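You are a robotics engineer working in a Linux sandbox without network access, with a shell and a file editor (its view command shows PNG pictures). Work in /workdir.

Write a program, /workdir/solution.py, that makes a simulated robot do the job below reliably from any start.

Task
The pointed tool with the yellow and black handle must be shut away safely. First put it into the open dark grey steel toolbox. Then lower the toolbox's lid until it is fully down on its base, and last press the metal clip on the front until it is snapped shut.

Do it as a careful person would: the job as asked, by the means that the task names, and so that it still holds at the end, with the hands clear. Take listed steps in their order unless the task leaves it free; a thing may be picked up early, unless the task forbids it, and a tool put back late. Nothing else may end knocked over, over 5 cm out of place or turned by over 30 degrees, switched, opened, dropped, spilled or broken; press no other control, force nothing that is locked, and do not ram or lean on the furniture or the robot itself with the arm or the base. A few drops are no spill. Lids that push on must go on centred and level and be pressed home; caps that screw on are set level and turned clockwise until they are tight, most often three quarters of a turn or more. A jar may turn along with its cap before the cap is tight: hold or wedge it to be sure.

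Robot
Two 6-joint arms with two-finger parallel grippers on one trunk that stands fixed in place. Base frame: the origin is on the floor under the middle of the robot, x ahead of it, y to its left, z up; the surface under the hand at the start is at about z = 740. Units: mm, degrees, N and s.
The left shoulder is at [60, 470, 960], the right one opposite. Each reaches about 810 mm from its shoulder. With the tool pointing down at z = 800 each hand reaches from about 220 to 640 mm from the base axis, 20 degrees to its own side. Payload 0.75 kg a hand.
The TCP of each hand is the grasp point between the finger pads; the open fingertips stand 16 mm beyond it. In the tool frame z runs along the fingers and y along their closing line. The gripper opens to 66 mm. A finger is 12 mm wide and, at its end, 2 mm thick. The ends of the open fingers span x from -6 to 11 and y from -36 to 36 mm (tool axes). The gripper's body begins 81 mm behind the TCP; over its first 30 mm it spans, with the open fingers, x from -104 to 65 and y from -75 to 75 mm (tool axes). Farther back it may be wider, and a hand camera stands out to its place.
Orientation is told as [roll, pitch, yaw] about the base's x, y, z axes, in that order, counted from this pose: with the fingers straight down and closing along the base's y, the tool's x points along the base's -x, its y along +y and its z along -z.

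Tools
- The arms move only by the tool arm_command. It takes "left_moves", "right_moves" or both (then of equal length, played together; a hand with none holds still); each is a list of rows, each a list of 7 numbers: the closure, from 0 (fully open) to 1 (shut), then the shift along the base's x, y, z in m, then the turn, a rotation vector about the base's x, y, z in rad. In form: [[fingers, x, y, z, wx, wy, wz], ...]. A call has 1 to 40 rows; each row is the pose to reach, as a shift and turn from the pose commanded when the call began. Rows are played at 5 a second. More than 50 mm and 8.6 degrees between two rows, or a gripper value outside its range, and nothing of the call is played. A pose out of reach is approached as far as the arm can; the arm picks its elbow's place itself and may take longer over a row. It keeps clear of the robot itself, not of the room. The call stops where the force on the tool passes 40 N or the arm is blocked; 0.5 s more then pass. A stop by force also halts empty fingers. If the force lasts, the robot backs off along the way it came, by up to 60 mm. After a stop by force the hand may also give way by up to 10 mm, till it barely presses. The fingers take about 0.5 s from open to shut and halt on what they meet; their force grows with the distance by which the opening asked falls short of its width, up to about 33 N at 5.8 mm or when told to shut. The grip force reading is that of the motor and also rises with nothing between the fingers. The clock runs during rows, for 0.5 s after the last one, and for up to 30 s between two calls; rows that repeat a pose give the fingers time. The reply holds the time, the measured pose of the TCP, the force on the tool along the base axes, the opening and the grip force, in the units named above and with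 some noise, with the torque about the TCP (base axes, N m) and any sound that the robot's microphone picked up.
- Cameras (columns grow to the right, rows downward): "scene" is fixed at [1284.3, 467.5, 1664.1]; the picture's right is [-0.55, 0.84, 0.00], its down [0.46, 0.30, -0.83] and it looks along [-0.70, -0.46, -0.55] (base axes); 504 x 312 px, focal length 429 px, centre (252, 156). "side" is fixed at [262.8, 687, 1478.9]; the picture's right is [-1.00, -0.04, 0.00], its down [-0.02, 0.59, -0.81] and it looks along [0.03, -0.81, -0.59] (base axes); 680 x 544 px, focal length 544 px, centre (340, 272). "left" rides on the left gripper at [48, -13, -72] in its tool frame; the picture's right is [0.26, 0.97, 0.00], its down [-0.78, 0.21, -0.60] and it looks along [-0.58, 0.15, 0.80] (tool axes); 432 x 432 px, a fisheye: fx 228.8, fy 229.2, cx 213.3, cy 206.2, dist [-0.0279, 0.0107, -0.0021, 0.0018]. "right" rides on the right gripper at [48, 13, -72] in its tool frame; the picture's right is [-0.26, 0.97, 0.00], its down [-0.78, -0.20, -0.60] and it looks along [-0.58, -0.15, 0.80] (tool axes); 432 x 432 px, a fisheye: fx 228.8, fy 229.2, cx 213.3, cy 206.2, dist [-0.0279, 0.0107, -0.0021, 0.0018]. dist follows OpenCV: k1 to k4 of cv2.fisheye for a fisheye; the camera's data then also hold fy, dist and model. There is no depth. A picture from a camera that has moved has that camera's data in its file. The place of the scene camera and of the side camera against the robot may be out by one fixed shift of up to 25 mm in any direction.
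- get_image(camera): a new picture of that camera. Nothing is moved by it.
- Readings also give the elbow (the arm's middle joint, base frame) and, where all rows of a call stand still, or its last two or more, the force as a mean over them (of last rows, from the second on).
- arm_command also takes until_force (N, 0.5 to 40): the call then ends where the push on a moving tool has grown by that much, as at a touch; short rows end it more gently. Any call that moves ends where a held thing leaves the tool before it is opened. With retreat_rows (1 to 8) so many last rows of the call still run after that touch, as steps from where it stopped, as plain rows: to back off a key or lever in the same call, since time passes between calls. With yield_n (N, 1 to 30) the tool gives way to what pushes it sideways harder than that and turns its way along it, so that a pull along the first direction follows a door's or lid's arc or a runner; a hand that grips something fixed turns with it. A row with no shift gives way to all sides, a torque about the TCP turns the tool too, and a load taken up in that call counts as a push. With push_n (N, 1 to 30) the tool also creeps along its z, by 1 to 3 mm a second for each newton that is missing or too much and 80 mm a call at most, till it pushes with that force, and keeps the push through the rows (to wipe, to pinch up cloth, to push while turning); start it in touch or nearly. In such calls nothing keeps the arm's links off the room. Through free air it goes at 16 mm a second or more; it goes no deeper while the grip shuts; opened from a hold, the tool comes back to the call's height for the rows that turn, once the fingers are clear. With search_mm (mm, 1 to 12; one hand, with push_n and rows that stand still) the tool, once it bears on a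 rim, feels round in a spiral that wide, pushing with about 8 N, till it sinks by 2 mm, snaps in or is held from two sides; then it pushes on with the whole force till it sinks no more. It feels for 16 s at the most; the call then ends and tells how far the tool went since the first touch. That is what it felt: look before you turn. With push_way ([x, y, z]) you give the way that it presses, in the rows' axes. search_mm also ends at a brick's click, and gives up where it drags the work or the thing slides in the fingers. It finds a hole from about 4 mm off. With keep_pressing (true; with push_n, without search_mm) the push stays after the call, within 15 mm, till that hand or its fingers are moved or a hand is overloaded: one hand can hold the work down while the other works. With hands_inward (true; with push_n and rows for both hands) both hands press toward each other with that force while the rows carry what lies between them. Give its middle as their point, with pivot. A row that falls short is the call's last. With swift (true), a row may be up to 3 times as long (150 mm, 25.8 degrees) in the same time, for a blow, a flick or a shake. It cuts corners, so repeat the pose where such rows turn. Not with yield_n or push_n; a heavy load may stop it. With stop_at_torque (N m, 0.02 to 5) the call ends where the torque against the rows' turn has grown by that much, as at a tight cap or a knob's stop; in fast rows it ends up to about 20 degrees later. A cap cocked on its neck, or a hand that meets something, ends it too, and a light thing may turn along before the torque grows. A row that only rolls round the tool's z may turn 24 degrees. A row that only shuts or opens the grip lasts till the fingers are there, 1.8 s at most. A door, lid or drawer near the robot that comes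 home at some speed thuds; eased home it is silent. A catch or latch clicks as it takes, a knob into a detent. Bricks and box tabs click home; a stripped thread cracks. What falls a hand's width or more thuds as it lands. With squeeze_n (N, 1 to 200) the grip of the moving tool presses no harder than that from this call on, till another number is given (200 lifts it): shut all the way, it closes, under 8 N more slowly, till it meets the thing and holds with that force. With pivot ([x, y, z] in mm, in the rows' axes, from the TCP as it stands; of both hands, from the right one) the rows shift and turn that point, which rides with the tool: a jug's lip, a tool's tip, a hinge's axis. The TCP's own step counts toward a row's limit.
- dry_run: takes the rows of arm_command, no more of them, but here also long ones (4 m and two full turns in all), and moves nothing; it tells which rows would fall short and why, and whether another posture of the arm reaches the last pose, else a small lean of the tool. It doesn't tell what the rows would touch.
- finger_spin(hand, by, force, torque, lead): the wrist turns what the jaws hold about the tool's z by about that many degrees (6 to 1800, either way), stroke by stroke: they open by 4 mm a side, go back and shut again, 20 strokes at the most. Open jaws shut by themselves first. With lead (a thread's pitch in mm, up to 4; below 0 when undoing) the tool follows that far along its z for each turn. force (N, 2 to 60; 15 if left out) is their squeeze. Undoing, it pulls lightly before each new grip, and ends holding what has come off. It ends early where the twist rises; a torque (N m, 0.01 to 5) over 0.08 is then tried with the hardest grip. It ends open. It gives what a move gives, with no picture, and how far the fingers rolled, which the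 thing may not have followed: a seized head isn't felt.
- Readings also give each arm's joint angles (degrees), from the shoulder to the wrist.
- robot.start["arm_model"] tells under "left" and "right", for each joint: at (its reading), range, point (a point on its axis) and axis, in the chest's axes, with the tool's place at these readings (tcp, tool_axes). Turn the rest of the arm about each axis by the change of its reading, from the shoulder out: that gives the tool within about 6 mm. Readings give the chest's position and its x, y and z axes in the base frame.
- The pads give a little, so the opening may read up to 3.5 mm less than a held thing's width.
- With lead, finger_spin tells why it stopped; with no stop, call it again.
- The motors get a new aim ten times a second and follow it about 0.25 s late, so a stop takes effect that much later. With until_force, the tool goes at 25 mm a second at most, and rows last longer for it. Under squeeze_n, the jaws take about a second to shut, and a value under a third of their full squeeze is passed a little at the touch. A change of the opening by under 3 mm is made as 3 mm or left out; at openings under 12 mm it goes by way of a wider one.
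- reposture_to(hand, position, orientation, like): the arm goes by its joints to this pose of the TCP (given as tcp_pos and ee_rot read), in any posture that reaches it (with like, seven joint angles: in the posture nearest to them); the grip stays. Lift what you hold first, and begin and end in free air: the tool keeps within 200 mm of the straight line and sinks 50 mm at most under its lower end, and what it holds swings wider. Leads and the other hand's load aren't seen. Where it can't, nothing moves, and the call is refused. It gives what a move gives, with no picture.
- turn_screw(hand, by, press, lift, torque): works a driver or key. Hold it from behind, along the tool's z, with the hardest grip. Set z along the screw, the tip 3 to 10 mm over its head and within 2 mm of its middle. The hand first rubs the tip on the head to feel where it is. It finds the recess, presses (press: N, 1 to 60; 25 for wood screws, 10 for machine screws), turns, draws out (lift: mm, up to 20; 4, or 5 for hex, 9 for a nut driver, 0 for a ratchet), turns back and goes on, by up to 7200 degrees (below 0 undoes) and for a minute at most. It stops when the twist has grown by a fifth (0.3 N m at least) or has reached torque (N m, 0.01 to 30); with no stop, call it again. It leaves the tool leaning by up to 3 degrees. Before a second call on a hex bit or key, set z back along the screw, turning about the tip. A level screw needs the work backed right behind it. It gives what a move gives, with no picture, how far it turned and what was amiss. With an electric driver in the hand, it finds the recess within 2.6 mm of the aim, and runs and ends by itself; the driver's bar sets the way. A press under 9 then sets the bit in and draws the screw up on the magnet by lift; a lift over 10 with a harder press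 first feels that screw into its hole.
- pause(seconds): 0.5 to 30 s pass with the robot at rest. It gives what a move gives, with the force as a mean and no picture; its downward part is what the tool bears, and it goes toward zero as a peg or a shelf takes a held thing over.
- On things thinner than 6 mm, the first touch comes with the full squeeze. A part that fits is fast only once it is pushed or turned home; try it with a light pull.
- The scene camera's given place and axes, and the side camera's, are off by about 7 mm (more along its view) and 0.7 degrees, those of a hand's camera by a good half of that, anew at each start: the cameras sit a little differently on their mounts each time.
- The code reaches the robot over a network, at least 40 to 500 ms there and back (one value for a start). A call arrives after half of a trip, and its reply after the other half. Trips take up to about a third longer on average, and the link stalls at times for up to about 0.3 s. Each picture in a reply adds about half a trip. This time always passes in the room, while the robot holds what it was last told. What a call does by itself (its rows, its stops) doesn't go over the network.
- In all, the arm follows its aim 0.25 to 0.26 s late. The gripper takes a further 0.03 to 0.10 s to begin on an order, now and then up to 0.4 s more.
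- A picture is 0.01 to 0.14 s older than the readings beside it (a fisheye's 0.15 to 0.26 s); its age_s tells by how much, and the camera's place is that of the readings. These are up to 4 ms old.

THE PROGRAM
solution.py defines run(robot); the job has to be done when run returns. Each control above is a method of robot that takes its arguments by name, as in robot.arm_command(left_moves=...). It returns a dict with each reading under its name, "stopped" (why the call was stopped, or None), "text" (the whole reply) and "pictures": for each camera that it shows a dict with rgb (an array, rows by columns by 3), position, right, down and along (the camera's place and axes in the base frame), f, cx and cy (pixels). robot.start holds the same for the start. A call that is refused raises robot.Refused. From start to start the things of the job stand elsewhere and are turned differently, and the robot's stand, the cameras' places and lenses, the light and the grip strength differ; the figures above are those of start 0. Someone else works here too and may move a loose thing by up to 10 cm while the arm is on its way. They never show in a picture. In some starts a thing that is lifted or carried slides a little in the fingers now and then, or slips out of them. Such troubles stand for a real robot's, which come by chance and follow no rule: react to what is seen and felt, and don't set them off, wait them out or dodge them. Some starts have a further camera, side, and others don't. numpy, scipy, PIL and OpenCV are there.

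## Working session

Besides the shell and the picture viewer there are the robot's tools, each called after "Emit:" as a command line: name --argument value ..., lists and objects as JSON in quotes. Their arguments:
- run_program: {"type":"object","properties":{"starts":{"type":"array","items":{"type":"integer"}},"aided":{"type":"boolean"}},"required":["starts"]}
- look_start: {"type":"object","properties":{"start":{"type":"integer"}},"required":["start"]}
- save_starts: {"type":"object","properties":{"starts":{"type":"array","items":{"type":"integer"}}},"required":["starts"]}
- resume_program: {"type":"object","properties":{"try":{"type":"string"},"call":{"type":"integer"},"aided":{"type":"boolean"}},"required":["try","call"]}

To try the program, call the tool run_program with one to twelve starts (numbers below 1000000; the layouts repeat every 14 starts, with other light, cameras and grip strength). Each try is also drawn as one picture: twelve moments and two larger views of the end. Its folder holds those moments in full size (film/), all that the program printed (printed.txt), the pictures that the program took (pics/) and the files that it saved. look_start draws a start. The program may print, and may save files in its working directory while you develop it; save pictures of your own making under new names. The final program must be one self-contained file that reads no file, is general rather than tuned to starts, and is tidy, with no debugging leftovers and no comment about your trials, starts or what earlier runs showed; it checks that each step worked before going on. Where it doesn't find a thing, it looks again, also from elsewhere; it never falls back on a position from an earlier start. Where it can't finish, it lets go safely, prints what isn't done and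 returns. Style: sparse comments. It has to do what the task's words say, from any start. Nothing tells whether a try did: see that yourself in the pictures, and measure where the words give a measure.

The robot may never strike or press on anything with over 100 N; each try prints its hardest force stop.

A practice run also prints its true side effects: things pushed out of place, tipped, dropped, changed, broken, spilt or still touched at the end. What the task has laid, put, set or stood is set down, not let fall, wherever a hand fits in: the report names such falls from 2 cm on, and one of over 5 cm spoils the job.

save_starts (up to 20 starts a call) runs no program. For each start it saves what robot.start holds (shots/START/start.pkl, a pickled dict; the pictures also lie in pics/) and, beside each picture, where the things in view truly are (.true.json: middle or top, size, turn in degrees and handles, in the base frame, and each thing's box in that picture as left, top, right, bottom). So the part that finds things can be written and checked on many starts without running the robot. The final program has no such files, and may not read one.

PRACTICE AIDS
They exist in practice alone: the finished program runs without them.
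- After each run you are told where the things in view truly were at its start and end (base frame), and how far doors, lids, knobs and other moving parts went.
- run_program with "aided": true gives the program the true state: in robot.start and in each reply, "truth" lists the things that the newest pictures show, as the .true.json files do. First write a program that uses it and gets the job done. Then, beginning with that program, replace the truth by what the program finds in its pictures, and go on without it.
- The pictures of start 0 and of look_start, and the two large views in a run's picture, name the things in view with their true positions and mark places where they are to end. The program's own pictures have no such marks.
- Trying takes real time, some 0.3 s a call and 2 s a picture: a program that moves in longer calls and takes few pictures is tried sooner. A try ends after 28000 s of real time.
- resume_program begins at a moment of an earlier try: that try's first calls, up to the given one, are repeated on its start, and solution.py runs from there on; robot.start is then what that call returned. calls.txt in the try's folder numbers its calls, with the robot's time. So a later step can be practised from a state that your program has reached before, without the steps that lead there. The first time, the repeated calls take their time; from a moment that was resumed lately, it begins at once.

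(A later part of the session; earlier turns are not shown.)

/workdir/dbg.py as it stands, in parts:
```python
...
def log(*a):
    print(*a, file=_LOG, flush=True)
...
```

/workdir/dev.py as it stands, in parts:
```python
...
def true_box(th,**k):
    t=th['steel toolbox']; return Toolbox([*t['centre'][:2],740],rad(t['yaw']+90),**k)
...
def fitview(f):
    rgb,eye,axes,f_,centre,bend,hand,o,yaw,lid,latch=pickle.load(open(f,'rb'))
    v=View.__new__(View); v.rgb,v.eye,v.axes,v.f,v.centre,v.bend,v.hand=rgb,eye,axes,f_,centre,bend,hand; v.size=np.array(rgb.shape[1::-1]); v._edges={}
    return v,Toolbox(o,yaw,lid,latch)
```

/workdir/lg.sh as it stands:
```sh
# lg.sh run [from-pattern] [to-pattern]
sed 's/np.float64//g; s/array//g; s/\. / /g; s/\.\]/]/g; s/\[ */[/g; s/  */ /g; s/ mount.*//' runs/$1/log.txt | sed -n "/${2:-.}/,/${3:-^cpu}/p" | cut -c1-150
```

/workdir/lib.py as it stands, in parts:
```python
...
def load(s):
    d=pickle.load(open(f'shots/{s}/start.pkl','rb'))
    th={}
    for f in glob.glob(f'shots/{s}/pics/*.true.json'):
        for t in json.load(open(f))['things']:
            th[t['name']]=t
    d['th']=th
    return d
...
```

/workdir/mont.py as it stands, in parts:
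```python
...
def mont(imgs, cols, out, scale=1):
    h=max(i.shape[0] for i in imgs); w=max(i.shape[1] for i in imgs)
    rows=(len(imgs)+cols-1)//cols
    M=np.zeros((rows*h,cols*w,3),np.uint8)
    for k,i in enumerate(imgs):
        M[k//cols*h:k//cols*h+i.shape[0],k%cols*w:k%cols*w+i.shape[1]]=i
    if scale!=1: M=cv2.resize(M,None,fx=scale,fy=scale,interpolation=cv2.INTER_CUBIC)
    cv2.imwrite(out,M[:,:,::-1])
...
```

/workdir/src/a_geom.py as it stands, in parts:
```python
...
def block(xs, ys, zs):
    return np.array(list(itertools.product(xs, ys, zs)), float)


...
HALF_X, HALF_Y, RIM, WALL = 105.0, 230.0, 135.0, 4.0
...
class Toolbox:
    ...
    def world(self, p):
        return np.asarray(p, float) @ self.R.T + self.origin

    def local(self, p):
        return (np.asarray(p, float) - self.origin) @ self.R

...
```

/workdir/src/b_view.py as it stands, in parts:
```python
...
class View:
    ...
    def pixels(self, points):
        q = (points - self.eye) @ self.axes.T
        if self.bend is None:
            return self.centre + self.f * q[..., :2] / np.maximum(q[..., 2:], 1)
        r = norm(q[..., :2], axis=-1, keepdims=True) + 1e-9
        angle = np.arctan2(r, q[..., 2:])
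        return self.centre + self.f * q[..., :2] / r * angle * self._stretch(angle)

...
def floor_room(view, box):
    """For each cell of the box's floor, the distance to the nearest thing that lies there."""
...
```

```bash
cd /workdir && sh lg.sh 010_start4
```

```text
 SEARCH 0.45 [452.4 -88.2 730.6] -6.8
 SEARCH 0.41 [454 -97.3 728.5] -6.6
 BOX 3 left [466 -109 738] yaw -6.8 tilt [-1 0.5 -3 ] [(105, 0.43)]
 BOX 4 right [463 -109 735] yaw -6.8 tilt [3.2 -0.8 -4.4] [(105, 0.46)]
 5 r t18 p[413 -256 1023] err[-3 -1 3] gap66 F[-1 0 5] oF[-2 2 -1] st460 q[31 4 92 1 74 -53]
 STAY 0.45
 SEARCH 0.45 [452.4 -88.2 730.7] -6.9
== follow_box False
 BOX 7 right [457 -104 738] yaw -6.8 tilt [4.8 0.1 -4.3] [(105, 0.43)]
 TOOL None
== tool_is_in False
 TOOL [430 231 751] [-89 46 1] 0.5 0
 9 l t29 p[408 235 898] err[-3 -2 10] gap66 F[1 -1 6] oF[-2 -2 2] st441 q[34 18 98 0 64 10]
 10 l t31 p[411 237 887] err[-1 0 -1] gap66 F[1 -2 6] oF[-2 -1 2] st440 q[34 19 98 -1 63 10]
 BOX 11 left [457 -105 740] yaw -6.8 tilt [-0.3 0.1 -1.8] [(105, 0.39)]
 TOOL [434 211 752] [-90 44 -3] 2.8 [-32.7 -15.1 135.6]
 12 l t34 p[412 233 807] err[-0 3 -0] gap53 F[3 -2 6] oF[-2 -1 1] st390 q[31 23 111 10 36 0]
 TOOL [433 208 750] [-89 46 -1] 0.6 [-19.8 -6.2 62.7]
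 14 l t37 p[411 225 766] err[-3 4 -4] gap53 F[-11 5 6] oF[-2 -1 2] st392 q[32 30 111 13 30 -4]
 15 l t39 p[414 220 769] err[1 -1 -1] gap53 F[-11 6 3] oF[-1 -1 0] st396 q[32 30 110 13 31 -3]
 TOOL [433 208 751] [-89 46 -1] 0.8 [-18.8 -0.3 22.9]
 17 l t41 p[415 219 761] err[-1 1 4] gap53 F[-14 9 15] oF[-2 -1 1] st397 q[32 31 109 13 30 -3]
 TOOL [433 207 751] [-89 46 -1] 1.6 [-19.5 -0.3 14.1]
 19 l t43 p[416 218 761] err[1 0 3] gap53 F[-21 13 22] oF[-1 -1 1] st398 q[32 31 109 13 30 -3]
 TOOL [433 207 751] [-89 46 -1] 1.2 [-18.2 -0.2 14 ]
 21 l t46 p[420 217 759] err[0 0 0] gap21 F[-5 5 12] oF[-2 -1 1] st400 q[32 32 108 13 29 -3]
 22 l t49 p[409 224 836] err[-7 -2 -22] gap21 F[-1 0 -11] oF[-3 -2 0] st401 q[32 20 108 10 42 0]
 TOOL [425 214 828] [-89 45 2] 0.8 [-18.1 -0.2 11.3]
 HELD left [-18.1 -0 11.3] [99 0 -17]
== pick None
 24 l t54 p[395 88 998] err[6 -1 13] gap21 F[-10 7 2] oF[-1 -1 0] st350 q[32 18 121 126 62 -57]
 25 l t56 p[391 89 987] err[1 -1 2] gap21 F[-9 2 5] oF[-1 -1 -0] st350 q[32 21 121 124 65 -59]
 TOOL [411 81 987] [-100 2 -2] 2.7 [-18.4 0.4 12.6]
 HELD left [-18.4 0 12.6] [98 0 -19]
 28 r t68 p[428 -45 988] err[1 0 1] gap66 F[-10 -11 4] oF[-3 1 3] st432 q[32 31 100 112 66 135]
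 TOOL [404 90 991] [-99 -5 -14] 6.4 [-24.8 -3.1 133.5]
 30 r t71 p[426 34 990] err[0 -2 -3] gap66 F[-11 -14 2] oF[-2 -0 2] st483 q[39 39 86 114 61 132]
 31 r t72 p[426 36 993] err[0 0 0] gap66 F[-10 -12 3] oF[-2 1 2] st486 q[39 39 84 113 61 132]
 TOOL [408 91 989] [-98 -12 -15] 5.5 [-15 2.7 55.8]
 33 r t76 p[429 88 990] err[1 -1 -2] gap66 F[-13 -17 3] oF[-2 1 4] st533 q[42 48 68 108 58 140]
 TOOL [409 92 987] [-98 -12 -17] 7.0 [-18.7 1 6 ]
 35 r t79 p[429 88 988] err[0 0 0] gap21 F[-6 -10 2] oF[-2 1 2] st533 q[43 48 68 108 58 140]
 36 l t81 p[391 89 986] err[0 0 0] gap66 F[-4 0 0] oF[-5 -8 2] st351 q[32 21 120 124 66 -59]
 37 l t84 p[375 196 979] err[2 -1 -6] gap66 F[11 -4 -8] oF[-4 -7 3] st292 q[15 15 134 111 77 -59]
 TOOL [409 93 986] [-98 -11 -15] 5.5 [-18.6 -1.1 5.2]
 HELD right [-18.6 -0 5.2] [-100 0 1]
== hand_over None
 PLACE [30 -60 21.9] z [27.6 -0.8 -96.1] x [0.2 100 -0.8]
 39 r t95 p[456 -160 910] err[0 -2 -11] gap21 F[14 17 -1] oF[8 -1 -8] st507 q[44 30 78 -15 69 140]
 40 r t96 p[456 -158 921] err[-0 -0 -0] gap21 F[11 12 -2] oF[6 -1 -9] st497 q[44 27 81 -17 65 143]
 STAY 0.43
 SEARCH 0.43 [453.2 -87.5 733.3] -6.9
== follow_box False
 BOX 42 right [459 -116 736] yaw -6.8 tilt [3.7 0.5 -3.1] [(105, 0.41)]
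 TOOL [455 -176 920] [-2 -100 3] 1.2 [-17.1 0.1 3.4]
 HELD right [-17.1 0 3.4] [-100 0 6]
 PLACE [30 -80 19.2] z [27.5 -6.5 -95.9] x [1.8 99.8 -6.2]
 44 r t107 p[454 -182 917] err[-2 5 1] gap21 F[11 16 -2] oF[5 -1 -7] st486 q[43 25 85 -19 65 144]
 45 r t108 p[455 -188 916] err[-0 -1 0] gap21 F[11 14 -1] oF[5 -2 -7] st484 q[42 25 86 -19 65 144]
 46 r t111 p[481 -199 849] err[2 0 19] gap21 F[3 4 5] oF[4 -1 -6] st471 q[39 31 89 -21 52 145]
 47 r t112 p[478 -204 825] err[-1 -5 -5] gap21 F[-10 -10 1] oF[4 -1 -6] st472 q[39 34 89 -22 52 146]
 48 r t114 p[481 -199 831] err[1 1 0] gap21 F[-12 -14 -0] oF[3 -2 -7] st477 q[40 34 87 -21 54 145]
 BOX 49 right [459 -116 736] yaw -6.8 tilt [0 0 0] [(105, 0.0)]
 50 r t117 p[481 -197 785] err[1 3 4] gap21 F[-4 -4 4] oF[3 -2 -5] st468 q[38 38 90 -20 44 149]
 51 r t118 p[482 -198 784] err[2 2 4] gap21 F[-1 -2 6] oF[3 -1 -5] st468 q[38 38 90 -20 44 150]
 52 r t120 p[483 -199 782] err[3 0 2] gap21 F[1 -0 10] oF[2 -1 -6] st468 q[38 38 90 -20 44 150]
 53 r t121 p[483 -199 782] err[3 0 2] gap21 F[1 -1 10] oF[4 -0 -4] st468 q[38 38 90 -20 44 149]
 54 r t124 p[479 -201 762] err[0 -2 6] gap21 F[-0 -1 22] oF[3 0 -5] st467 q[38 40 90 -21 42 150]
 55 r t126 p[484 -202 764] err[0 0 0] gap34 F[2 -5 19] oF[3 -0 -4] st468 q[38 40 90 -21 42 150]
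 56 r t128 p[469 -206 765] err[-15 -6 -34] gap36 F[11 10 -8] oF[3 -0 -4] st466 q[38 40 91 -19 46 149]
 57 r t130 p[458 -190 913] err[1 2 -4] gap36 F[-1 -3 -8] oF[3 -1 -3] st482 q[41 24 86 -16 63 145]
== put_down None
 58 r t138 p[417 -257 1030] err[5 6 9] gap66 F[9 7 -1] oF[2 -0 -3] st480 q[31 7 86 -1 81 -51]
 59 r t140 p[409 -261 1024] err[-3 1 2] gap66 F[13 11 6] oF[3 -0 -3] st455 q[31 3 94 -0 73 -52]
 STAY 0.45
 SEARCH 0.45 [452.3 -88.3 729.9] -6.8
== follow_box False
 BOX 61 right [460 -106 740] yaw -6.8 tilt [4.7 -0.8 -4.6] [(105, 0.44)]
 TOOL [469 -214 754] [-21 -98 -0] 0.3 [-7 -11.3 279.8]
== tool_is_in True
== stow_tool None
 62 l t152 p[314 400 1062] err[4 0 2] gap66 F[12 -1 6] oF[7 6 1] st404 q[15 -17 108 1 91 13]
 63 r t156 p[541 -400 1104] err[1 -0 5] gap66 F[-19 3 -4] oF[10 -1 4] st530 q[-15 29 69 74 101 -85]
 STAY 0.44
 SEARCH 0.44 [453.4 -87.3 731.9] -6.9
== follow_box False
 BOX 65 right [454 -104 734] yaw -6.8 tilt [1.7 2.2 -4.3] [(105, 0.58)]
 66 r t164 p[604 -386 1074] err[-2 -3 -1] gap66 F[-27 0 -4] oF[8 -1 2] st575 q[-12 45 48 78 100 -82]
 67 r t166 p[606 -384 1074] err[0 -1 -1] gap66 F[-25 1 -2] oF[7 -1 1] st577 q[-11 46 47 78 100 -82]
 BOX 68 right [454 -104 734] yaw -6.8 tilt [0 0 0] [(105, 0.0)]
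 69 r t168 p[605 -380 1056] err[3 3 -18] gap66 F[27 -1 -1] oF[6 -1 1] st559 q[-11 43 56 79 96 -84]
 70 r t170 p[602 -383 1073] err[1 -0 0] gap66 F[21 -1 -1] oF[6 -1 1] st558 q[-12 41 57 80 96 -84]
 71 r t172 p[606 -320 1053] err[-2 -1 2] gap66 F[24 -0 -1] oF[6 -1 0] st547 q[-5 40 62 80 88 -87]
 72 r t177 p[460 -302 1063] err[0 -0 13] gap66 F[14 4 5] oF[5 -1 1] st415 q[18 -7 105 14 48 -80]
 73 r t181 p[376 -291 998] err[-4 1 10] gap66 F[3 1 4] oF[5 -0 -1] st281 q[52 -14 136 -74 47 18]
 74 r t184 p[352 -286 934] err[-0 2 -0] gap66 F[2 3 4] oF[4 -1 1] st235 q[63 3 146 -96 63 56]
 BOX 75 right [466 -103 751] yaw -6.8 tilt [5.7 5.1 -2.3] [(5, 0.48), (8, 0.39), (11, 0.38), (14, 0.36)]
 76 r t188 p[355 -286 933] err[-1 -0 -4] gap66 F[-3 5 2] oF[3 -1 1] st222 q[64 15 148 -109 79 68]
 77 r t190 p[355 -287 932] err[-1 -2 -5] gap66 F[-3 -0 -6] oF[4 -0 0] st222 q[64 15 148 -109 79 68]
 78 r t191 p[356 -288 935] err[0 -2 -2] gap66 F[-5 -5 -7] oF[5 -1 -0] st224 q[64 15 148 -108 80 67]
 HEARD 79 heard: thud
 79 r t198 p[302 -277 925] err[4 2 7] gap66 F[3 6 -8] oF[3 -1 0] st219 q[78 18 149 -95 86 72]
 80 r t200 p[281 -274 961] err[-2 1 0] gap66 F[2 11 -10] oF[3 -0 -0] st218 q[84 8 149 -89 87 62]
 81 r t206 p[416 -252 1035] err[-2 -3 -1] gap66 F[-8 -6 -2] oF[2 -1 -1] st472 q[32 5 89 -0 77 -50]
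 STAY 0.33
 SEARCH 0.33 [450.7 -86.9 733.3] -6.6
== follow_box False
 BOX 83 right [472 -114 745] yaw -6.8 tilt [4.1 -4.7 -4.9] [(0, 0.35), (105, 0.23)]
== lower_lid None
 84 r t216 p[264 -155 896] err[1 -2 6] gap66 F[2 3 7] oF[2 0 0] st385 q[67 10 112 -22 58 80]
 STAY 0.38
 SEARCH 0.38 [452 -88.6 732.3] -6.6
== follow_box False
 BOX 86 right [464 -114 741] yaw -6.8 tilt [4.5 1.4 -5.1] [(0, 0.48)]
 LATCH 70.0
 87 r t223 p[262 -152 853] err[0 3 2] gap66 F[1 4 6] oF[2 -1 -0] st365 q[70 15 117 -32 50 93]
 88 r t224 p[261 -155 850] err[-1 -0 -1] gap66 F[-0 5 5] oF[2 -0 -0] st361 q[70 15 118 -33 49 93]
 89 r t226 p[276 -159 820] err[1 -1 0] gap66 F[0 3 6] oF[2 -1 -0] st356 q[67 19 119 -36 43 95]
 90 r t232 p[277 -157 819] err[0 0 0] gap32 F[3 10 1] oF[2 0 -0] st356 q[67 19 119 -37 42 96]
 91 r t237 p[316 -161 866] err[-10 2 -8] gap29 F[-3 9 -4] oF[1 0 0] st359 q[67 15 119 -51 48 103]
 92 r t239 p[322 -166 867] err[0 0 0] gap66 F[2 9 -3] oF[1 -0 0] st359 q[66 15 119 -52 48 103]
 93 r t241 p[282 -163 918] err[3 -3 -5] gap66 F[2 -2 -9] oF[1 0 0] st365 q[73 8 117 -45 60 98]
== swing_clip None
 94 r t246 p[468 -230 1037] err[-3 3 4] gap66 F[-17 -12 -10] oF[1 1 0] st548 q[30 24 62 2 95 2]
 STAY 0.37
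 SEARCH 0.37 [450.7 -89.5 732.4] -6.5
== follow_box False
 BOX 96 right [468 -108 749] yaw -6.8 tilt [2.1 -5.3 -5.7] [(0, 0.44)]
 97 r t253 p[474 -231 957] err[2 -1 -11] gap0 F[16 12 2] oF[1 -0 -1] st490 q[30 20 83 0 69 -1]
 98 r t254 p[472 -229 968] err[-0 0 0] gap0 F[16 12 4] oF[0 -0 0] st488 q[30 18 84 0 68 -0]
 99 r t256 p[471 -228 960] err[-1 1 4] gap0 F[14 9 3] oF[1 -1 0] st482 q[30 18 86 -0 66 0]
 100 r t258 p[471 -228 958] err[0 0 2] gap0 F[11 9 3] oF[1 0 0] st481 q[30 18 86 -0 65 0]
 101 r t260 p[470 -228 955] err[-0 -0 1] gap0 F[11 8 3] oF[1 -0 0] st479 q[30 18 87 -0 64 0]
 102 r t261 p[471 -228 953] err[0 0 3] gap0 F[9 7 5] oF[1 -0 0] st478 q[31 18 87 -0 64 0]
 103 r t263 p[470 -228 950] err[-0 -0 1] gap0 F[9 5 5] oF[0 -1 -0] st476 q[31 18 88 -0 63 0]
 104 r t264 p[471 -228 950] err[1 1 4] gap0 F[8 8 10] oF[1 -0 0] st475 q[31 18 88 -0 63 0]
 105 r t266 p[472 -227 950] err[0 0 4] gap0 F[7 4 13] oF[0 0 0] st474 q[31 18 88 -0 62 0]
 106 r t268 p[472 -227 950] err[0 0 4] gap0 F[6 5 16] oF[0 -0 1] st473 q[31 18 88 -0 62 0]
 107 r t269 p[472 -227 950] err[0 0 4] gap0 F[5 4 18] oF[1 -1 -0] st471 q[31 17 89 -0 61 0]
 108 r t271 p[473 -227 950] err[1 0 4] gap0 F[3 2 21] oF[1 1 -1] st470 q[30 17 89 -0 60 0]
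 109 r t273 p[473 -227 950] err[0 0 4] gap0 F[3 2 24] oF[1 -1 0] st470 q[30 17 90 -0 60 0]
== hold_lid None
 110 l t277 p[259 -116 908] err[-1 7 -5] gap66 F[-5 17 3] oF[0 0 22] st500 q[77 34 80 -40 31 56]
 STAY 0.36
 SEARCH 0.36 [451 -89.3 733.3] -6.4
== follow_box False
 BOX 112 left [449 -109 739] yaw -6.8 tilt [0.8 1.8 -2.1] [(0, 0.59)]
 LATCH 16.0
 113 l t284 p[268 -150 889] err[-1 -4 1] gap10 F[-6 18 3] oF[-2 -0 21] st526 q[77 42 70 -41 31 56]
 114 l t286 p[271 -148 888] err[1 -2 -1] gap10 F[1 -7 2] oF[-2 -2 21] st525 q[77 42 71 -43 31 58]
 115 l t288 p[307 -147 886] err[-1 3 -2] gap10 F[-7 14 4] oF[-3 -2 21] st534 q[74 44 68 -38 30 50]
 116 l t290 p[308 -149 887] err[-2 -1 1] gap10 F[-10 20 2] oF[-2 -1 20] st535 q[73 44 67 -37 30 49]
 117 l t291 p[308 -150 887] err[-3 -2 0] gap10 F[-12 23 3] oF[-3 -1 20] st537 q[73 45 66 -36 30 48]
 118 l t292 p[308 -151 887] err[-3 -1 0] gap10 F[-14 25 3] oF[-2 -1 19] st538 q[73 45 66 -36 30 48]
 119 l t294 p[309 -152 887] err[-2 -1 -0] gap10 F[-16 26 4] oF[-2 -2 19] st539 q[73 45 66 -35 30 47]
 HEARD 120 heard: click
 120 l t295 p[311 -155 887] err[-1 -2 0] gap10 F[-19 30 4] oF[-2 -2 20] st542 q[73 46 64 -34 31 46]
 121 l t298 p[265 -123 894] err[14 5 -19] gap10 F[8 -20 -7] oF[-4 -2 20] st505 q[78 37 78 -45 31 60]
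 122 l t300 p[265 -122 893] err[0 0 0] gap66 F[6 -16 -7] oF[-3 -2 19] st505 q[78 37 78 -46 31 61]
 BOX 123 left [450 -109 739] yaw -6.8 tilt [1 2 -2.2] [(0, 0.63)]
 LATCH 0.0
== snap_clip None
 124 l t304 p[231 -88 946] err[2 -3 5] gap66 F[6 -18 -5] oF[-4 -2 18] st475 q[81 26 88 -46 34 63]
 125 r t306 p[469 -216 952] err[0 0 0] gap41 F[-2 7 21] oF[5 -15 -5] st468 q[32 17 90 1 59 0]
 126 r t308 p[455 -239 982] err[3 -13 -37] gap43 F[-1 -0 -10] oF[5 -14 -5] st476 q[30 14 88 -0 69 0]
 127 l t312 p[312 399 1075] err[2 -0 15] gap66 F[1 -1 -7] oF[3 3 -6] st408 q[15 -19 107 0 92 16]
 128 r t317 p[314 -398 1074] err[3 3 14] gap66 F[10 6 7] oF[3 -2 -5] st409 q[16 -18 106 -1 91 16]
cpu 60.538004353
```

```bash
cd /workdir && ls runs/010_start4 | head -50 | tr '\n' ' '; head -c 1500 runs/010_start4/calls.txt; echo; cat runs/010_start4/printed.txt | head -20; cat dev.py; cat mont.py
```

```text
calls.txt film film.png fit_003_left.jpg fit_003_left.pkl fit_004_right.jpg fit_004_right.pkl fit_007_right.jpg fit_007_right.pkl fit_011_left.jpg fit_011_left.pkl fit_042_right.jpg fit_042_right.pkl fit_049_right.jpg fit_049_right.pkl fit_061_right.jpg fit_061_right.pkl fit_065_right.jpg fit_065_right.pkl fit_068_right.jpg fit_068_right.pkl fit_075_right.jpg fit_075_right.pkl fit_083_right.jpg fit_083_right.pkl fit_086_right.jpg fit_086_right.pkl fit_096_right.jpg fit_096_right.pkl fit_112_left.jpg fit_112_left.pkl fit_123_left.jpg fit_123_left.pkl log.txt pics printed.txt room.png solution.py 1 0.2 s get_image
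2 0.8 s get_image
3 10.2 s get_image
4 12.1 s get_image
5 18.0 s arm_command
6 18.3 s get_image
7 23.2 s get_image
8 24.4 s get_image
9 29.4 s arm_command
10 30.9 s arm_command
11 31.2 s get_image
12 34.5 s arm_command
13 34.9 s get_image
14 37.1 s arm_command
15 38.6 s arm_command
16 38.9 s get_image
17 41.2 s arm_command
18 41.5 s get_image
19 43.4 s arm_command
20 43.7 s get_image
21 46.3 s arm_command
22 49.0 s arm_command
23 49.3 s get_image
24 54.3 s arm_command
25 55.7 s arm_command
26 56.1 s get_image
27 65.4 s arm_command
28 68.3 s arm_command
29 68.6 s get_image
30 71.0 s arm_command
31 72.5 s arm_command
32 72.8 s get_image
33 75.7 s arm_command
34 76.0 s get_image
35 79.0 s arm_command
36 81.3 s arm_command
37 83.8 s arm_command
38 84.2 s get_image
39 94.6 s arm_command
40 96.0 s arm_command
41 96.4 s get_image
42 101.5 s get_image
43 102.4 s get_image
44 106.9 s arm_command
45 108.4 s arm_command
46 110.9 s arm_command
47 112.5 s arm_command
48 114.0 s arm_command
49 114.3 s get_image
50 116.8 s arm_command
51 118.2 s arm_command
52 119.7 s arm_command
53 121.1 s arm_command
54 123.6 s arm_command
55 125.8 s arm_command
56 127.5 s arm_command
57 130.5 s arm_command
58 138.2 s arm_command
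59 139.7 s arm_command
60 140.1 s get_image
61 145.1 s get_image
62 151.9 s arm_command
63 156.5 s arm_command
64 156.8 s get_image
65 161.8 s get_image
66 164.5 s arm_command
67 166.0 s arm_command
68 166.3 s get_image
69 168.0 s arm_command
70 169.7 s arm_comm
import glob,pickle,json,os,time,sys
from mont import mont
for _f in sorted(glob.glob('/workdir/src/*.py')): exec(compile(open(_f).read(),_f,'exec'))
np.set_printoptions(suppress=True,linewidth=200,precision=1)
from lib import load,loadpic
def true_box(th,**k):
    t=th['steel toolbox']; return Toolbox([*t['centre'][:2],740],rad(t['yaw']+90),**k)
def handof(d,h): return (np.array(d[h+'_tcp_pos']),Rotation.from_euler('xyz',d[h+'_ee_rot'],degrees=True).as_matrix()@DOWN,d[h+'_finger_gap'])
def canvas(view,k=2): return (255*(cv2.resize(view.rgb,None,fx=k,fy=k,interpolation=cv2.INTER_CUBIC)/255.)**.7).astype(np.uint8)
def dots(im,view,P,k=2,col=(0,255,0),r=1):
    U=(view.pixels(P)+.5)*k-.5
    for u in U:
        if abs(u).max()<5000: cv2.circle(im,tuple(int(round(x)) for x in u),r,col,-1)
    return U
def runview(png,gap=66):
    p=loadpic(png); hand=None
    if p.get('model')=='fisheye':
        s=1 if 'right' in os.path.basename(png) else -1
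        A=np.array([p['right'],p['down'],p['along']])
        T=np.array([[-.26*s,.966,0],[-.78,-.205*s,-.595],[-.575,-.154*s,.804]])
        R=Rotation.from_matrix(A.T@T).as_matrix(); hand=(p['position']-R@[48,13*s,-72],R,gap)
    return View(p,hand)
def overlay(view,box,pivot,move,k=2,step=5,crop=True):
    im=canvas(view,k); P,Wy=shown_edges(view,box,pivot,move,step)
    U=dots(im,view,displaced(P,Wy,pivot,move)[0],k,r=1)
    if view.hand is not None:
        for c in hand_parts(view.hand[2])[3:]: dots(im,view,c@view.hand[1].T+view.hand[0],k,(255,0,255),3)
    elif crop:
        lo=np.maximum(U.min(0)-30,0).astype(int); hi=(U.max(0)+30).astype(int); im=im[lo[1]:hi[1],lo[0]:hi[0]]
    return im
def fitview(f):
    rgb,eye,axes,f_,centre,bend,hand,o,yaw,lid,latch=pickle.load(open(f,'rb'))
    v=View.__new__(View); v.rgb,v.eye,v.axes,v.f,v.centre,v.bend,v.hand=rgb,eye,axes,f_,centre,bend,hand; v.size=np.array(rgb.shape[1::-1]); v._edges={}
    return v,Toolbox(o,yaw,lid,latch)
import pickle, sys, numpy as np, cv2
def mont(imgs, cols, out, scale=1):
    h=max(i.shape[0] for i in imgs); w=max(i.shape[1] for i in imgs)
    rows=(len(imgs)+cols-1)//cols
    M=np.zeros((rows*h,cols*w,3),np.uint8)
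    for k,i in enumerate(imgs):
        M[k//cols*h:k//cols*h+i.shape[0],k%cols*w:k%cols*w+i.shape[1]]=i
    if scale!=1: M=cv2.resize(M,None,fx=scale,fy=scale,interpolation=cv2.INTER_CUBIC)
    cv2.imwrite(out,M[:,:,::-1])
if __name__=='__main__':
    cam=sys.argv[1]; cols=int(sys.argv[2]); out=sys.argv[3]
    ims=[]
    for s in sys.argv[4:]:
        d=pickle.load(open(f'shots/{s}/start.pkl','rb'))
        if cam in d['pictures']:
            im=d['pictures'][cam]['rgb'].copy(); cv2.putText(im,s,(5,20),0,0.7,(0,255,0),2); ims.append(im)
    mont(ims,cols,out)
```

```bash
cd /workdir && cat > t18.py <<'E'
from dev import *
ims=[]
for f in sorted(glob.glob('runs/0[01][089]_start*/fit_007_right.pkl')):
    v,b=fitview(f)
    xs, ys = np.arange(-HALF_X, HALF_X, 1.), np.arange(-HALF_Y, HALF_Y, 1.)
    cells = block(xs + .5, ys + .5, (WALL + 2,))
    px=v.pixels(b.world(cells)).astype(np.float32).reshape(len(xs),len(ys),2)
    im=cv2.remap(v.rgb,px,None,cv2.INTER_LINEAR); im=(255*(im/255.)**.6).astype(np.uint8)
    room=floor_room(v,b)
    r=cv2.resize(np.clip(room*8,0,255).astype(np.uint8),None,fx=5,fy=5,interpolation=0)
    ims+= [im[::-1,::-1],np.dstack([r]*3)[::-1,::-1]]
    print(f)
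mont(ims,2,'v/a.png')
E
python3 t18.py
```

```text
runs/010_start0/fit_007_right.pkl
runs/010_start10/fit_007_right.pkl
runs/010_start4/fit_007_right.pkl
```

View /workdir/v/a.png

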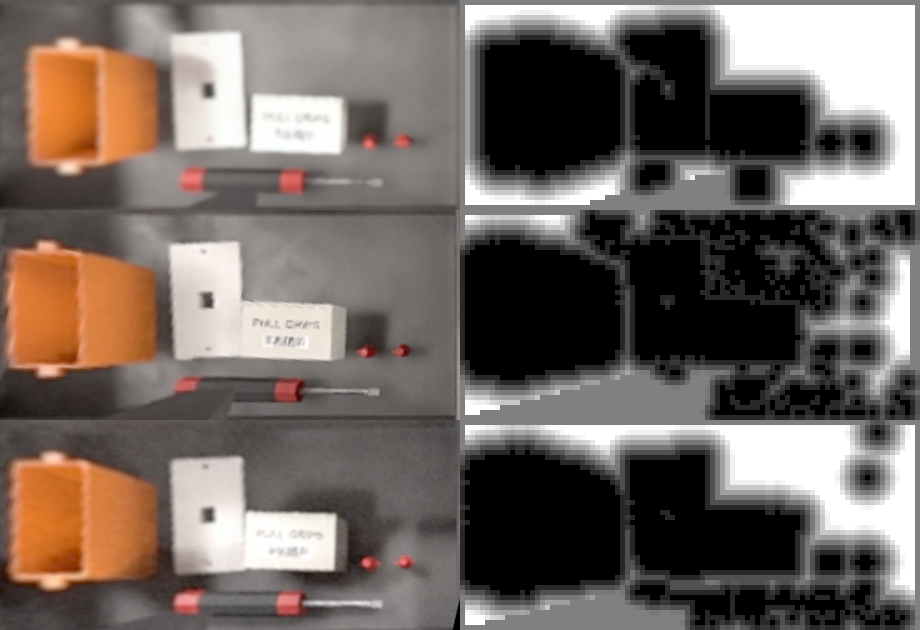

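```bash
cd /workdir && cat > t18.py <<'E'
from dev import *
np.set_printoptions(precision=2)
for f in sorted(glob.glob('runs/*/fit_007_right.pkl')):
    v,b=fitview(f)
    sm=cv2.GaussianBlur(v.rgb.astype(np.float32), (0, 0), 1.0)
    def tone(xs,ys,z=6):
        px=np.rint(v.pixels(b.world(block(np.arange(*xs,4),np.arange(*ys,4),(z,))))).astype(int)
        return np.log(sm[px[:,1],px[:,0]]+20)
    al=tone((-80,100),(-225,225)); 
    ref=np.median(al[al.mean(1)<np.median(al.mean(1))],axis=0)
    print(f,'ref',np.exp(ref)-20, 'median',np.median(al,axis=0)-ref)
    for n,a in dict(floor=tone((25,98),(-222,-25)),floor2=tone((-15,98),(-222,-130)),carton=tone((-35,0),(-100,-40),40),plate=tone((-30,60),(0,40)),nut=tone((-37,-35),(-175,-172),15),orange=tone((-30,30),(100,180))).items():
        a=a-ref
        print('  ',n,'lum',np.percentile(a.mean(1),[1,50,99]),'chroma',np.percentile(np.ptp(a,axis=1),[1,50,99]))
E
python3 t18.py
```

```text
runs/010_start0/fit_007_right.pkl ref [81.09 66.87 45.19] median [0.25 0.21 0.4 ]
   floor lum [0.1  0.36 0.57] chroma [0.36 0.37 0.38]
   floor2 lum [-0.54  0.22  0.37] chroma [0.3  0.37 0.38]
   carton lum [0.96 1.17 1.19] chroma [0.39 0.43 0.45]
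   plate lum [-0.05  1.1   1.19] chroma [0.27 0.38 0.44]
   nut lum [0.14 0.14 0.14] chroma [0.85 0.85 0.85]
   orange lum [-0.21  0.16  0.49] chroma [0.63 1.35 1.58]
runs/010_start10/fit_007_right.pkl ref [64.42 55.8  36.66] median [0.27 0.17 0.34]
   floor lum [-0.    0.28  0.59] chroma [0.31 0.33 0.34]
   floor2 lum [-0.58  0.15  0.32] chroma [0.26 0.32 0.34]
   carton lum [0.85 1.18 1.27] chroma [0.26 0.28 0.36]
   plate lum [-0.04  1.17  1.28] chroma [0.27 0.29 0.32]
   nut lum [-0.13 -0.13 -0.13] chroma [0.74 0.74 0.74]
   orange lum [-0.    0.26  0.47] chroma [0.91 1.15 1.5 ]
runs/010_start4/fit_007_right.pkl ref [45.06 38.58 35.03] median [0.26 0.23 0.12]
   floor lum [-0.22  0.15  0.28] chroma [0.06 0.1  0.12]
   floor2 lum [-0.31  0.12  0.38] chroma [0.03 0.1  0.13]
   carton lum [1.24 1.49 1.53] chroma [0.08 0.14 0.17]
   plate lum [0.3  1.3  1.53] chroma [0.03 0.07 0.16]
   nut lum [0.69 0.69 0.69] chroma [0.86 0.86 0.86]
   orange lum [-0.09  0.45  0.67] chroma [1.17 1.34 1.88]
```

```bash
cd /workdir && cat lib.py | head -30; cat > t19.py <<'E'
from dev import *
for s in range(14):
    d,th=load(s)[:2]
    b=true_box(th)
    t=[v for k,v in th.items() if 'awl' in k or 'point' in k or 'scri' in k]
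    print(s,b.origin,round(np.degrees(b.yaw)),list(d['pictures']),[(np.array(x['centre']),round(x['yaw']),b.local(x['centre'])) for x in t])
print(list(th))
E
python3 t19.py; cat fake.py | head -60
```

```text
import pickle, json, glob, numpy as np, cv2
from scipy.spatial.transform import Rotation as Rot
from mont import mont
def load(s):
    d=pickle.load(open(f'shots/{s}/start.pkl','rb'))
    th={}
    for f in glob.glob(f'shots/{s}/pics/*.true.json'):
        for t in json.load(open(f))['things']:
            th[t['name']]=t
    d['th']=th
    return d
def loadpic(png):
    c=json.load(open(png[:-4]+'.json'))
    c={k:(np.array(v) if isinstance(v,list) else v) for k,v in c.items()}
    c['rgb']=cv2.imread(png)[:,:,::-1].copy()
    return c
def project(c,P):
    R=np.array([c['right'],c['down'],c['along']])
    q=(np.asarray(P,float)-c['position'])@R.T
    if c.get('model')=='fisheye':
        r=np.hypot(q[...,0],q[...,1])+1e-9; t=np.arctan2(r,q[...,2]); k=c['dist']
        td=t*(1+k[0]*t**2+k[1]*t**4+k[2]*t**6+k[3]*t**8)
        return np.stack([c['cx']+c['f']*td*q[...,0]/r,c['cy']+c['fy']*td*q[...,1]/r],-1)
    return np.stack([c['cx']+c['f']*q[...,0]/q[...,2],c['cy']+c['f']*q[...,1]/q[...,2]],-1)
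def rays(c,uv):
    uv=np.asarray(uv,float)
    R=np.array([c['right'],c['down'],c['along']])
    x=(uv[...,0]-c['cx'])/c['f']; y=(uv[...,1]-c['cy'])/c.get('fy',c['f'])
    if c.get('model')=='fisheye':
        td=np.hypot(x,y)+1e-9; t=td.copy(); k=c['dist']
# kinematic dry test: perfect arms, pictures are not rendered
from dev import *
s=int(sys.argv[1]); d=load(s)
class R: start=d; Refused=Exception
job=Job(R); box=true_box(d['th'])
for a in job.arms: a.box=true_box(d['th'])
def tp(a,pose,tag):
    t=time.time()
    try: w=a.route(pose)
    except Failed as e: print('  ',tag,'FAILED',e); w=None
    a.q=a.posture(pose); a.p,a.R=pose
    print(f'  {tag} {a.name[0]} p{a.p.round()} z{(100*a.R[:,2]@box.R).round()} st{a.stretch(pose):.0f} q{np.degrees(a.q).round()} {time.time()-t:.1f}s')
L,Rr=job.arms
tp(Rr,Rr.pointing_at(box.world([10,-120,0]),280,0,-box.R[:,1])[1],'survey')
t=d['th']['punch-down tool']; y=rad(t['yaw']); ax=np.array([np.cos(y),np.sin(y),0]); m=np.array(t['centre'])-30*ax
c,pose=job.plan_grasp(L,m,ax); print('  grasp cost',c,job.plan_grasp(Rr,m,ax)[0]); tp(L,backed(pose,130),'hover')
L.tool=((m-pose[0])@pose[1],ax@pose[1]); L.gap=21; tp(L,backed(pose,90),'lift')
fe=L.tool[1]*np.sign(L.tool[0]@L.tool[1]); tp(L,(MEETING,astride(AHEAD,-LEFT)@astride(fe,UP).T),'meet')
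m,ax=L.p+L.R@L.tool[0],L.R@L.tool[1]; h=(L.p-m)@ax; R_=astride(ax*np.sign(ax[0]),-L.R[:,2]); pose=backed((m+(h-np.copysign(40,h))*ax,R_),5)
tp(Rr,backed(pose,120),'take'); Rr.p=pose[0]; Rr.q=Rr.posture(pose); Rr.tool=((m-pose[0])@R_,ax@R_); Rr.gap=21; L.tool=None; L.gap=66; L.p=backed(L.pose,100)[0]; L.q=L.posture(L.pose)
taken=np.zeros((42,92),bool)
for x0,x1,y0,y1 in ((-42,8,-115,-35),(-44,-28,-182,-132),(-85,-63,-150,40),(-43,71,-15,55),(-40,60,74,200)): taken[int((x0+105)/5):int((x1+105)/5)+1,int((y0+230)/5):int((y1+230)/5)+1]=1
job.room=cv2.distanceTransform(np.uint8(~taken),cv2.DIST_L2,5)*5; t=time.time(); pl=job.plan_place(); print('  place',pl[0],100*pl[1][:,0],round(time.time()-t,1))
tp(Rr,clear_of_rim(Rr.aim(*pl)),'over'); Rr.tool=None; Rr.gap=66; tp(L,job.rest_pose(L),'park')
ready=lambda l:backed(Rr.aim(*lid_pose(105,l,204,20)),65)
lean=Rr.easiest([((a / 35) ** 2, [ready(a)], a) for a in range(25, 81, 5)])[1]; r=ready(lean); tp(Rr,(r[0]+box.R@[-70,-25,15],r[1]),f'lid{lean}')
print('  arc st',round(Rr.stretch(r)),[round(Rr.stretch(Rr.aim(*lid_pose(a,lean)))) for a in (105,90,75,60,45,30,12)])
print('  arc strain',[round(Rr.strain(Rr.aim(*lid_pose(a,lean))),1) for a in (105,90,75,60,45,30,12)],Rr.strain(Rr.aim(*rim_pose(-30,-3))))
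for a in job.arms: a.box.lid=0
pose=backed(raised(Rr.aim(*rim_pose(-30,-3)),25),20); Rr.p,Rr.R=pose; Rr.q=Rr.posture(pose)
arm = min(job.arms, key=lambda a: job.plan_clip(a)[0] + 0.15 * job.plan_hold(a.other)[0]); sw=job.plan_clip(arm)[1]; o=arm.other
h=job.plan_hold(o)[1]; tp(o,backed(raised(h,40),50),'hold'); o.p=h[0]; o.q=o.posture(o.pose); print('  hold st',o.stretch(o.pose))
b=arm.aim(*latch_pose(85,sw,110,14)); tp(arm,backed(b,90),f'latch{sw}'); print('  latch st',[round(arm.stretch(arm.aim(*latch_pose(a,sw)))) for a in (80,40,0)],'platform',clearance(skin(10)@b[1].T+b[0],[PLATFORM]))Traceback (most recent call last):
  File "/workdir/t19.py", line 3, in <module>
    d,th=load(s)[:2]
         ~~~~~~~^^^^
KeyError: slice(None, 2, None)
```

```bash
cd /workdir && cat > t19.py <<'E'
from dev import *
for s in range(14):
    d=load(s); th=d['th']
    b=true_box(th)
    x=th['punch-down tool']
    print(s,b.origin,round(np.degrees(b.yaw)),len(d['pictures']),np.array(x['centre']),round(x['yaw']),b.local(x['centre']))
print({k:b.local(v.get('centre',v.get('top'))).round() for k,v in th.items()})
print(np.array(d['arm_model']['right']['range']))
E
python3 t19.py
```

```text
0 [ 483. -140.  740.] -35 4 [398. 190. 752.] 131 [-258.9  221.6   12. ]
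1 [ 483. -140.  740.] -35 4 [409. 193. 752.] 50 [-251.6  230.3   12. ]
2 [ 451. -114.  740.] -40 4 [405. 162. 752.] 178 [-212.6  181.9   12. ]
3 [ 461. -104.  740.] -37 4 [467. 195. 752.] 4 [-175.2  242.4   12. ]
4 [ 457. -105.  740.] -7 4 [408. 221. 752.] 153 [-88.4 317.6  12. ]
5 [483. -90. 740.] -35 4 [460. 194. 752.] -7 [-181.7  219.4   12. ]
6 [483. -40. 740.] -35 4 [379. 269. 752.] 167 [-262.4  193.5   12. ]
7 [533. -90. 740.] -35 4 [435. 249. 752.] 117 [-274.7  221.5   12. ]
8 [483. -40. 740.] -35 4 [412. 256. 752.] 7 [-227.9  201.7   12. ]
9 [ 483. -140.  740.] -35 4 [413. 198. 752.] 121 [-251.2  236.7   12. ]
10 [533. -40. 740.] -35 4 [471. 273. 752.] 159 [-230.3  220.8   12. ]
11 [533. -90. 740.] -35 4 [469. 219. 752.] 3 [-229.7  216.4   12. ]
12 [ 533. -140.  740.] -35 4 [447. 160. 752.] -158 [-242.5  196.4   12. ]
13 [ 446. -102.  740.] -18 4 [421. 246. 752.] 106 [-131.3  323.2   12. ]
{'punch-down tool': array([-131.,  323.,   12.]), 'steel toolbox': array([ 0.,  0., 67.]), 'steel toolbox lid': array([159.,   0., 230.]), 'toolbox latch': array([-155.,  -65.,   69.]), 'wire nut': array([ -36., -174.,   15.]), 'pull grip box': array([-16., -76.,  24.]), 'screwdriver': array([-74., -57.,  16.]), 'white lead second plug': array([-111.,  621.,    6.]), 'white lead first plug': array([-66., 610.,   6.]), 'white test lead': array([-47., 485.,   3.]), 'green lead second plug': array([-45., 643.,   6.]), 'wall plate': array([14., 20.,  7.])}
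[[-175.  175.]
 [-104.   70.]
 [   0.    0.]
 [   2.  178.]
 [-175.  175.]
 [-105.  126.]
 [-175.  175.]]
```

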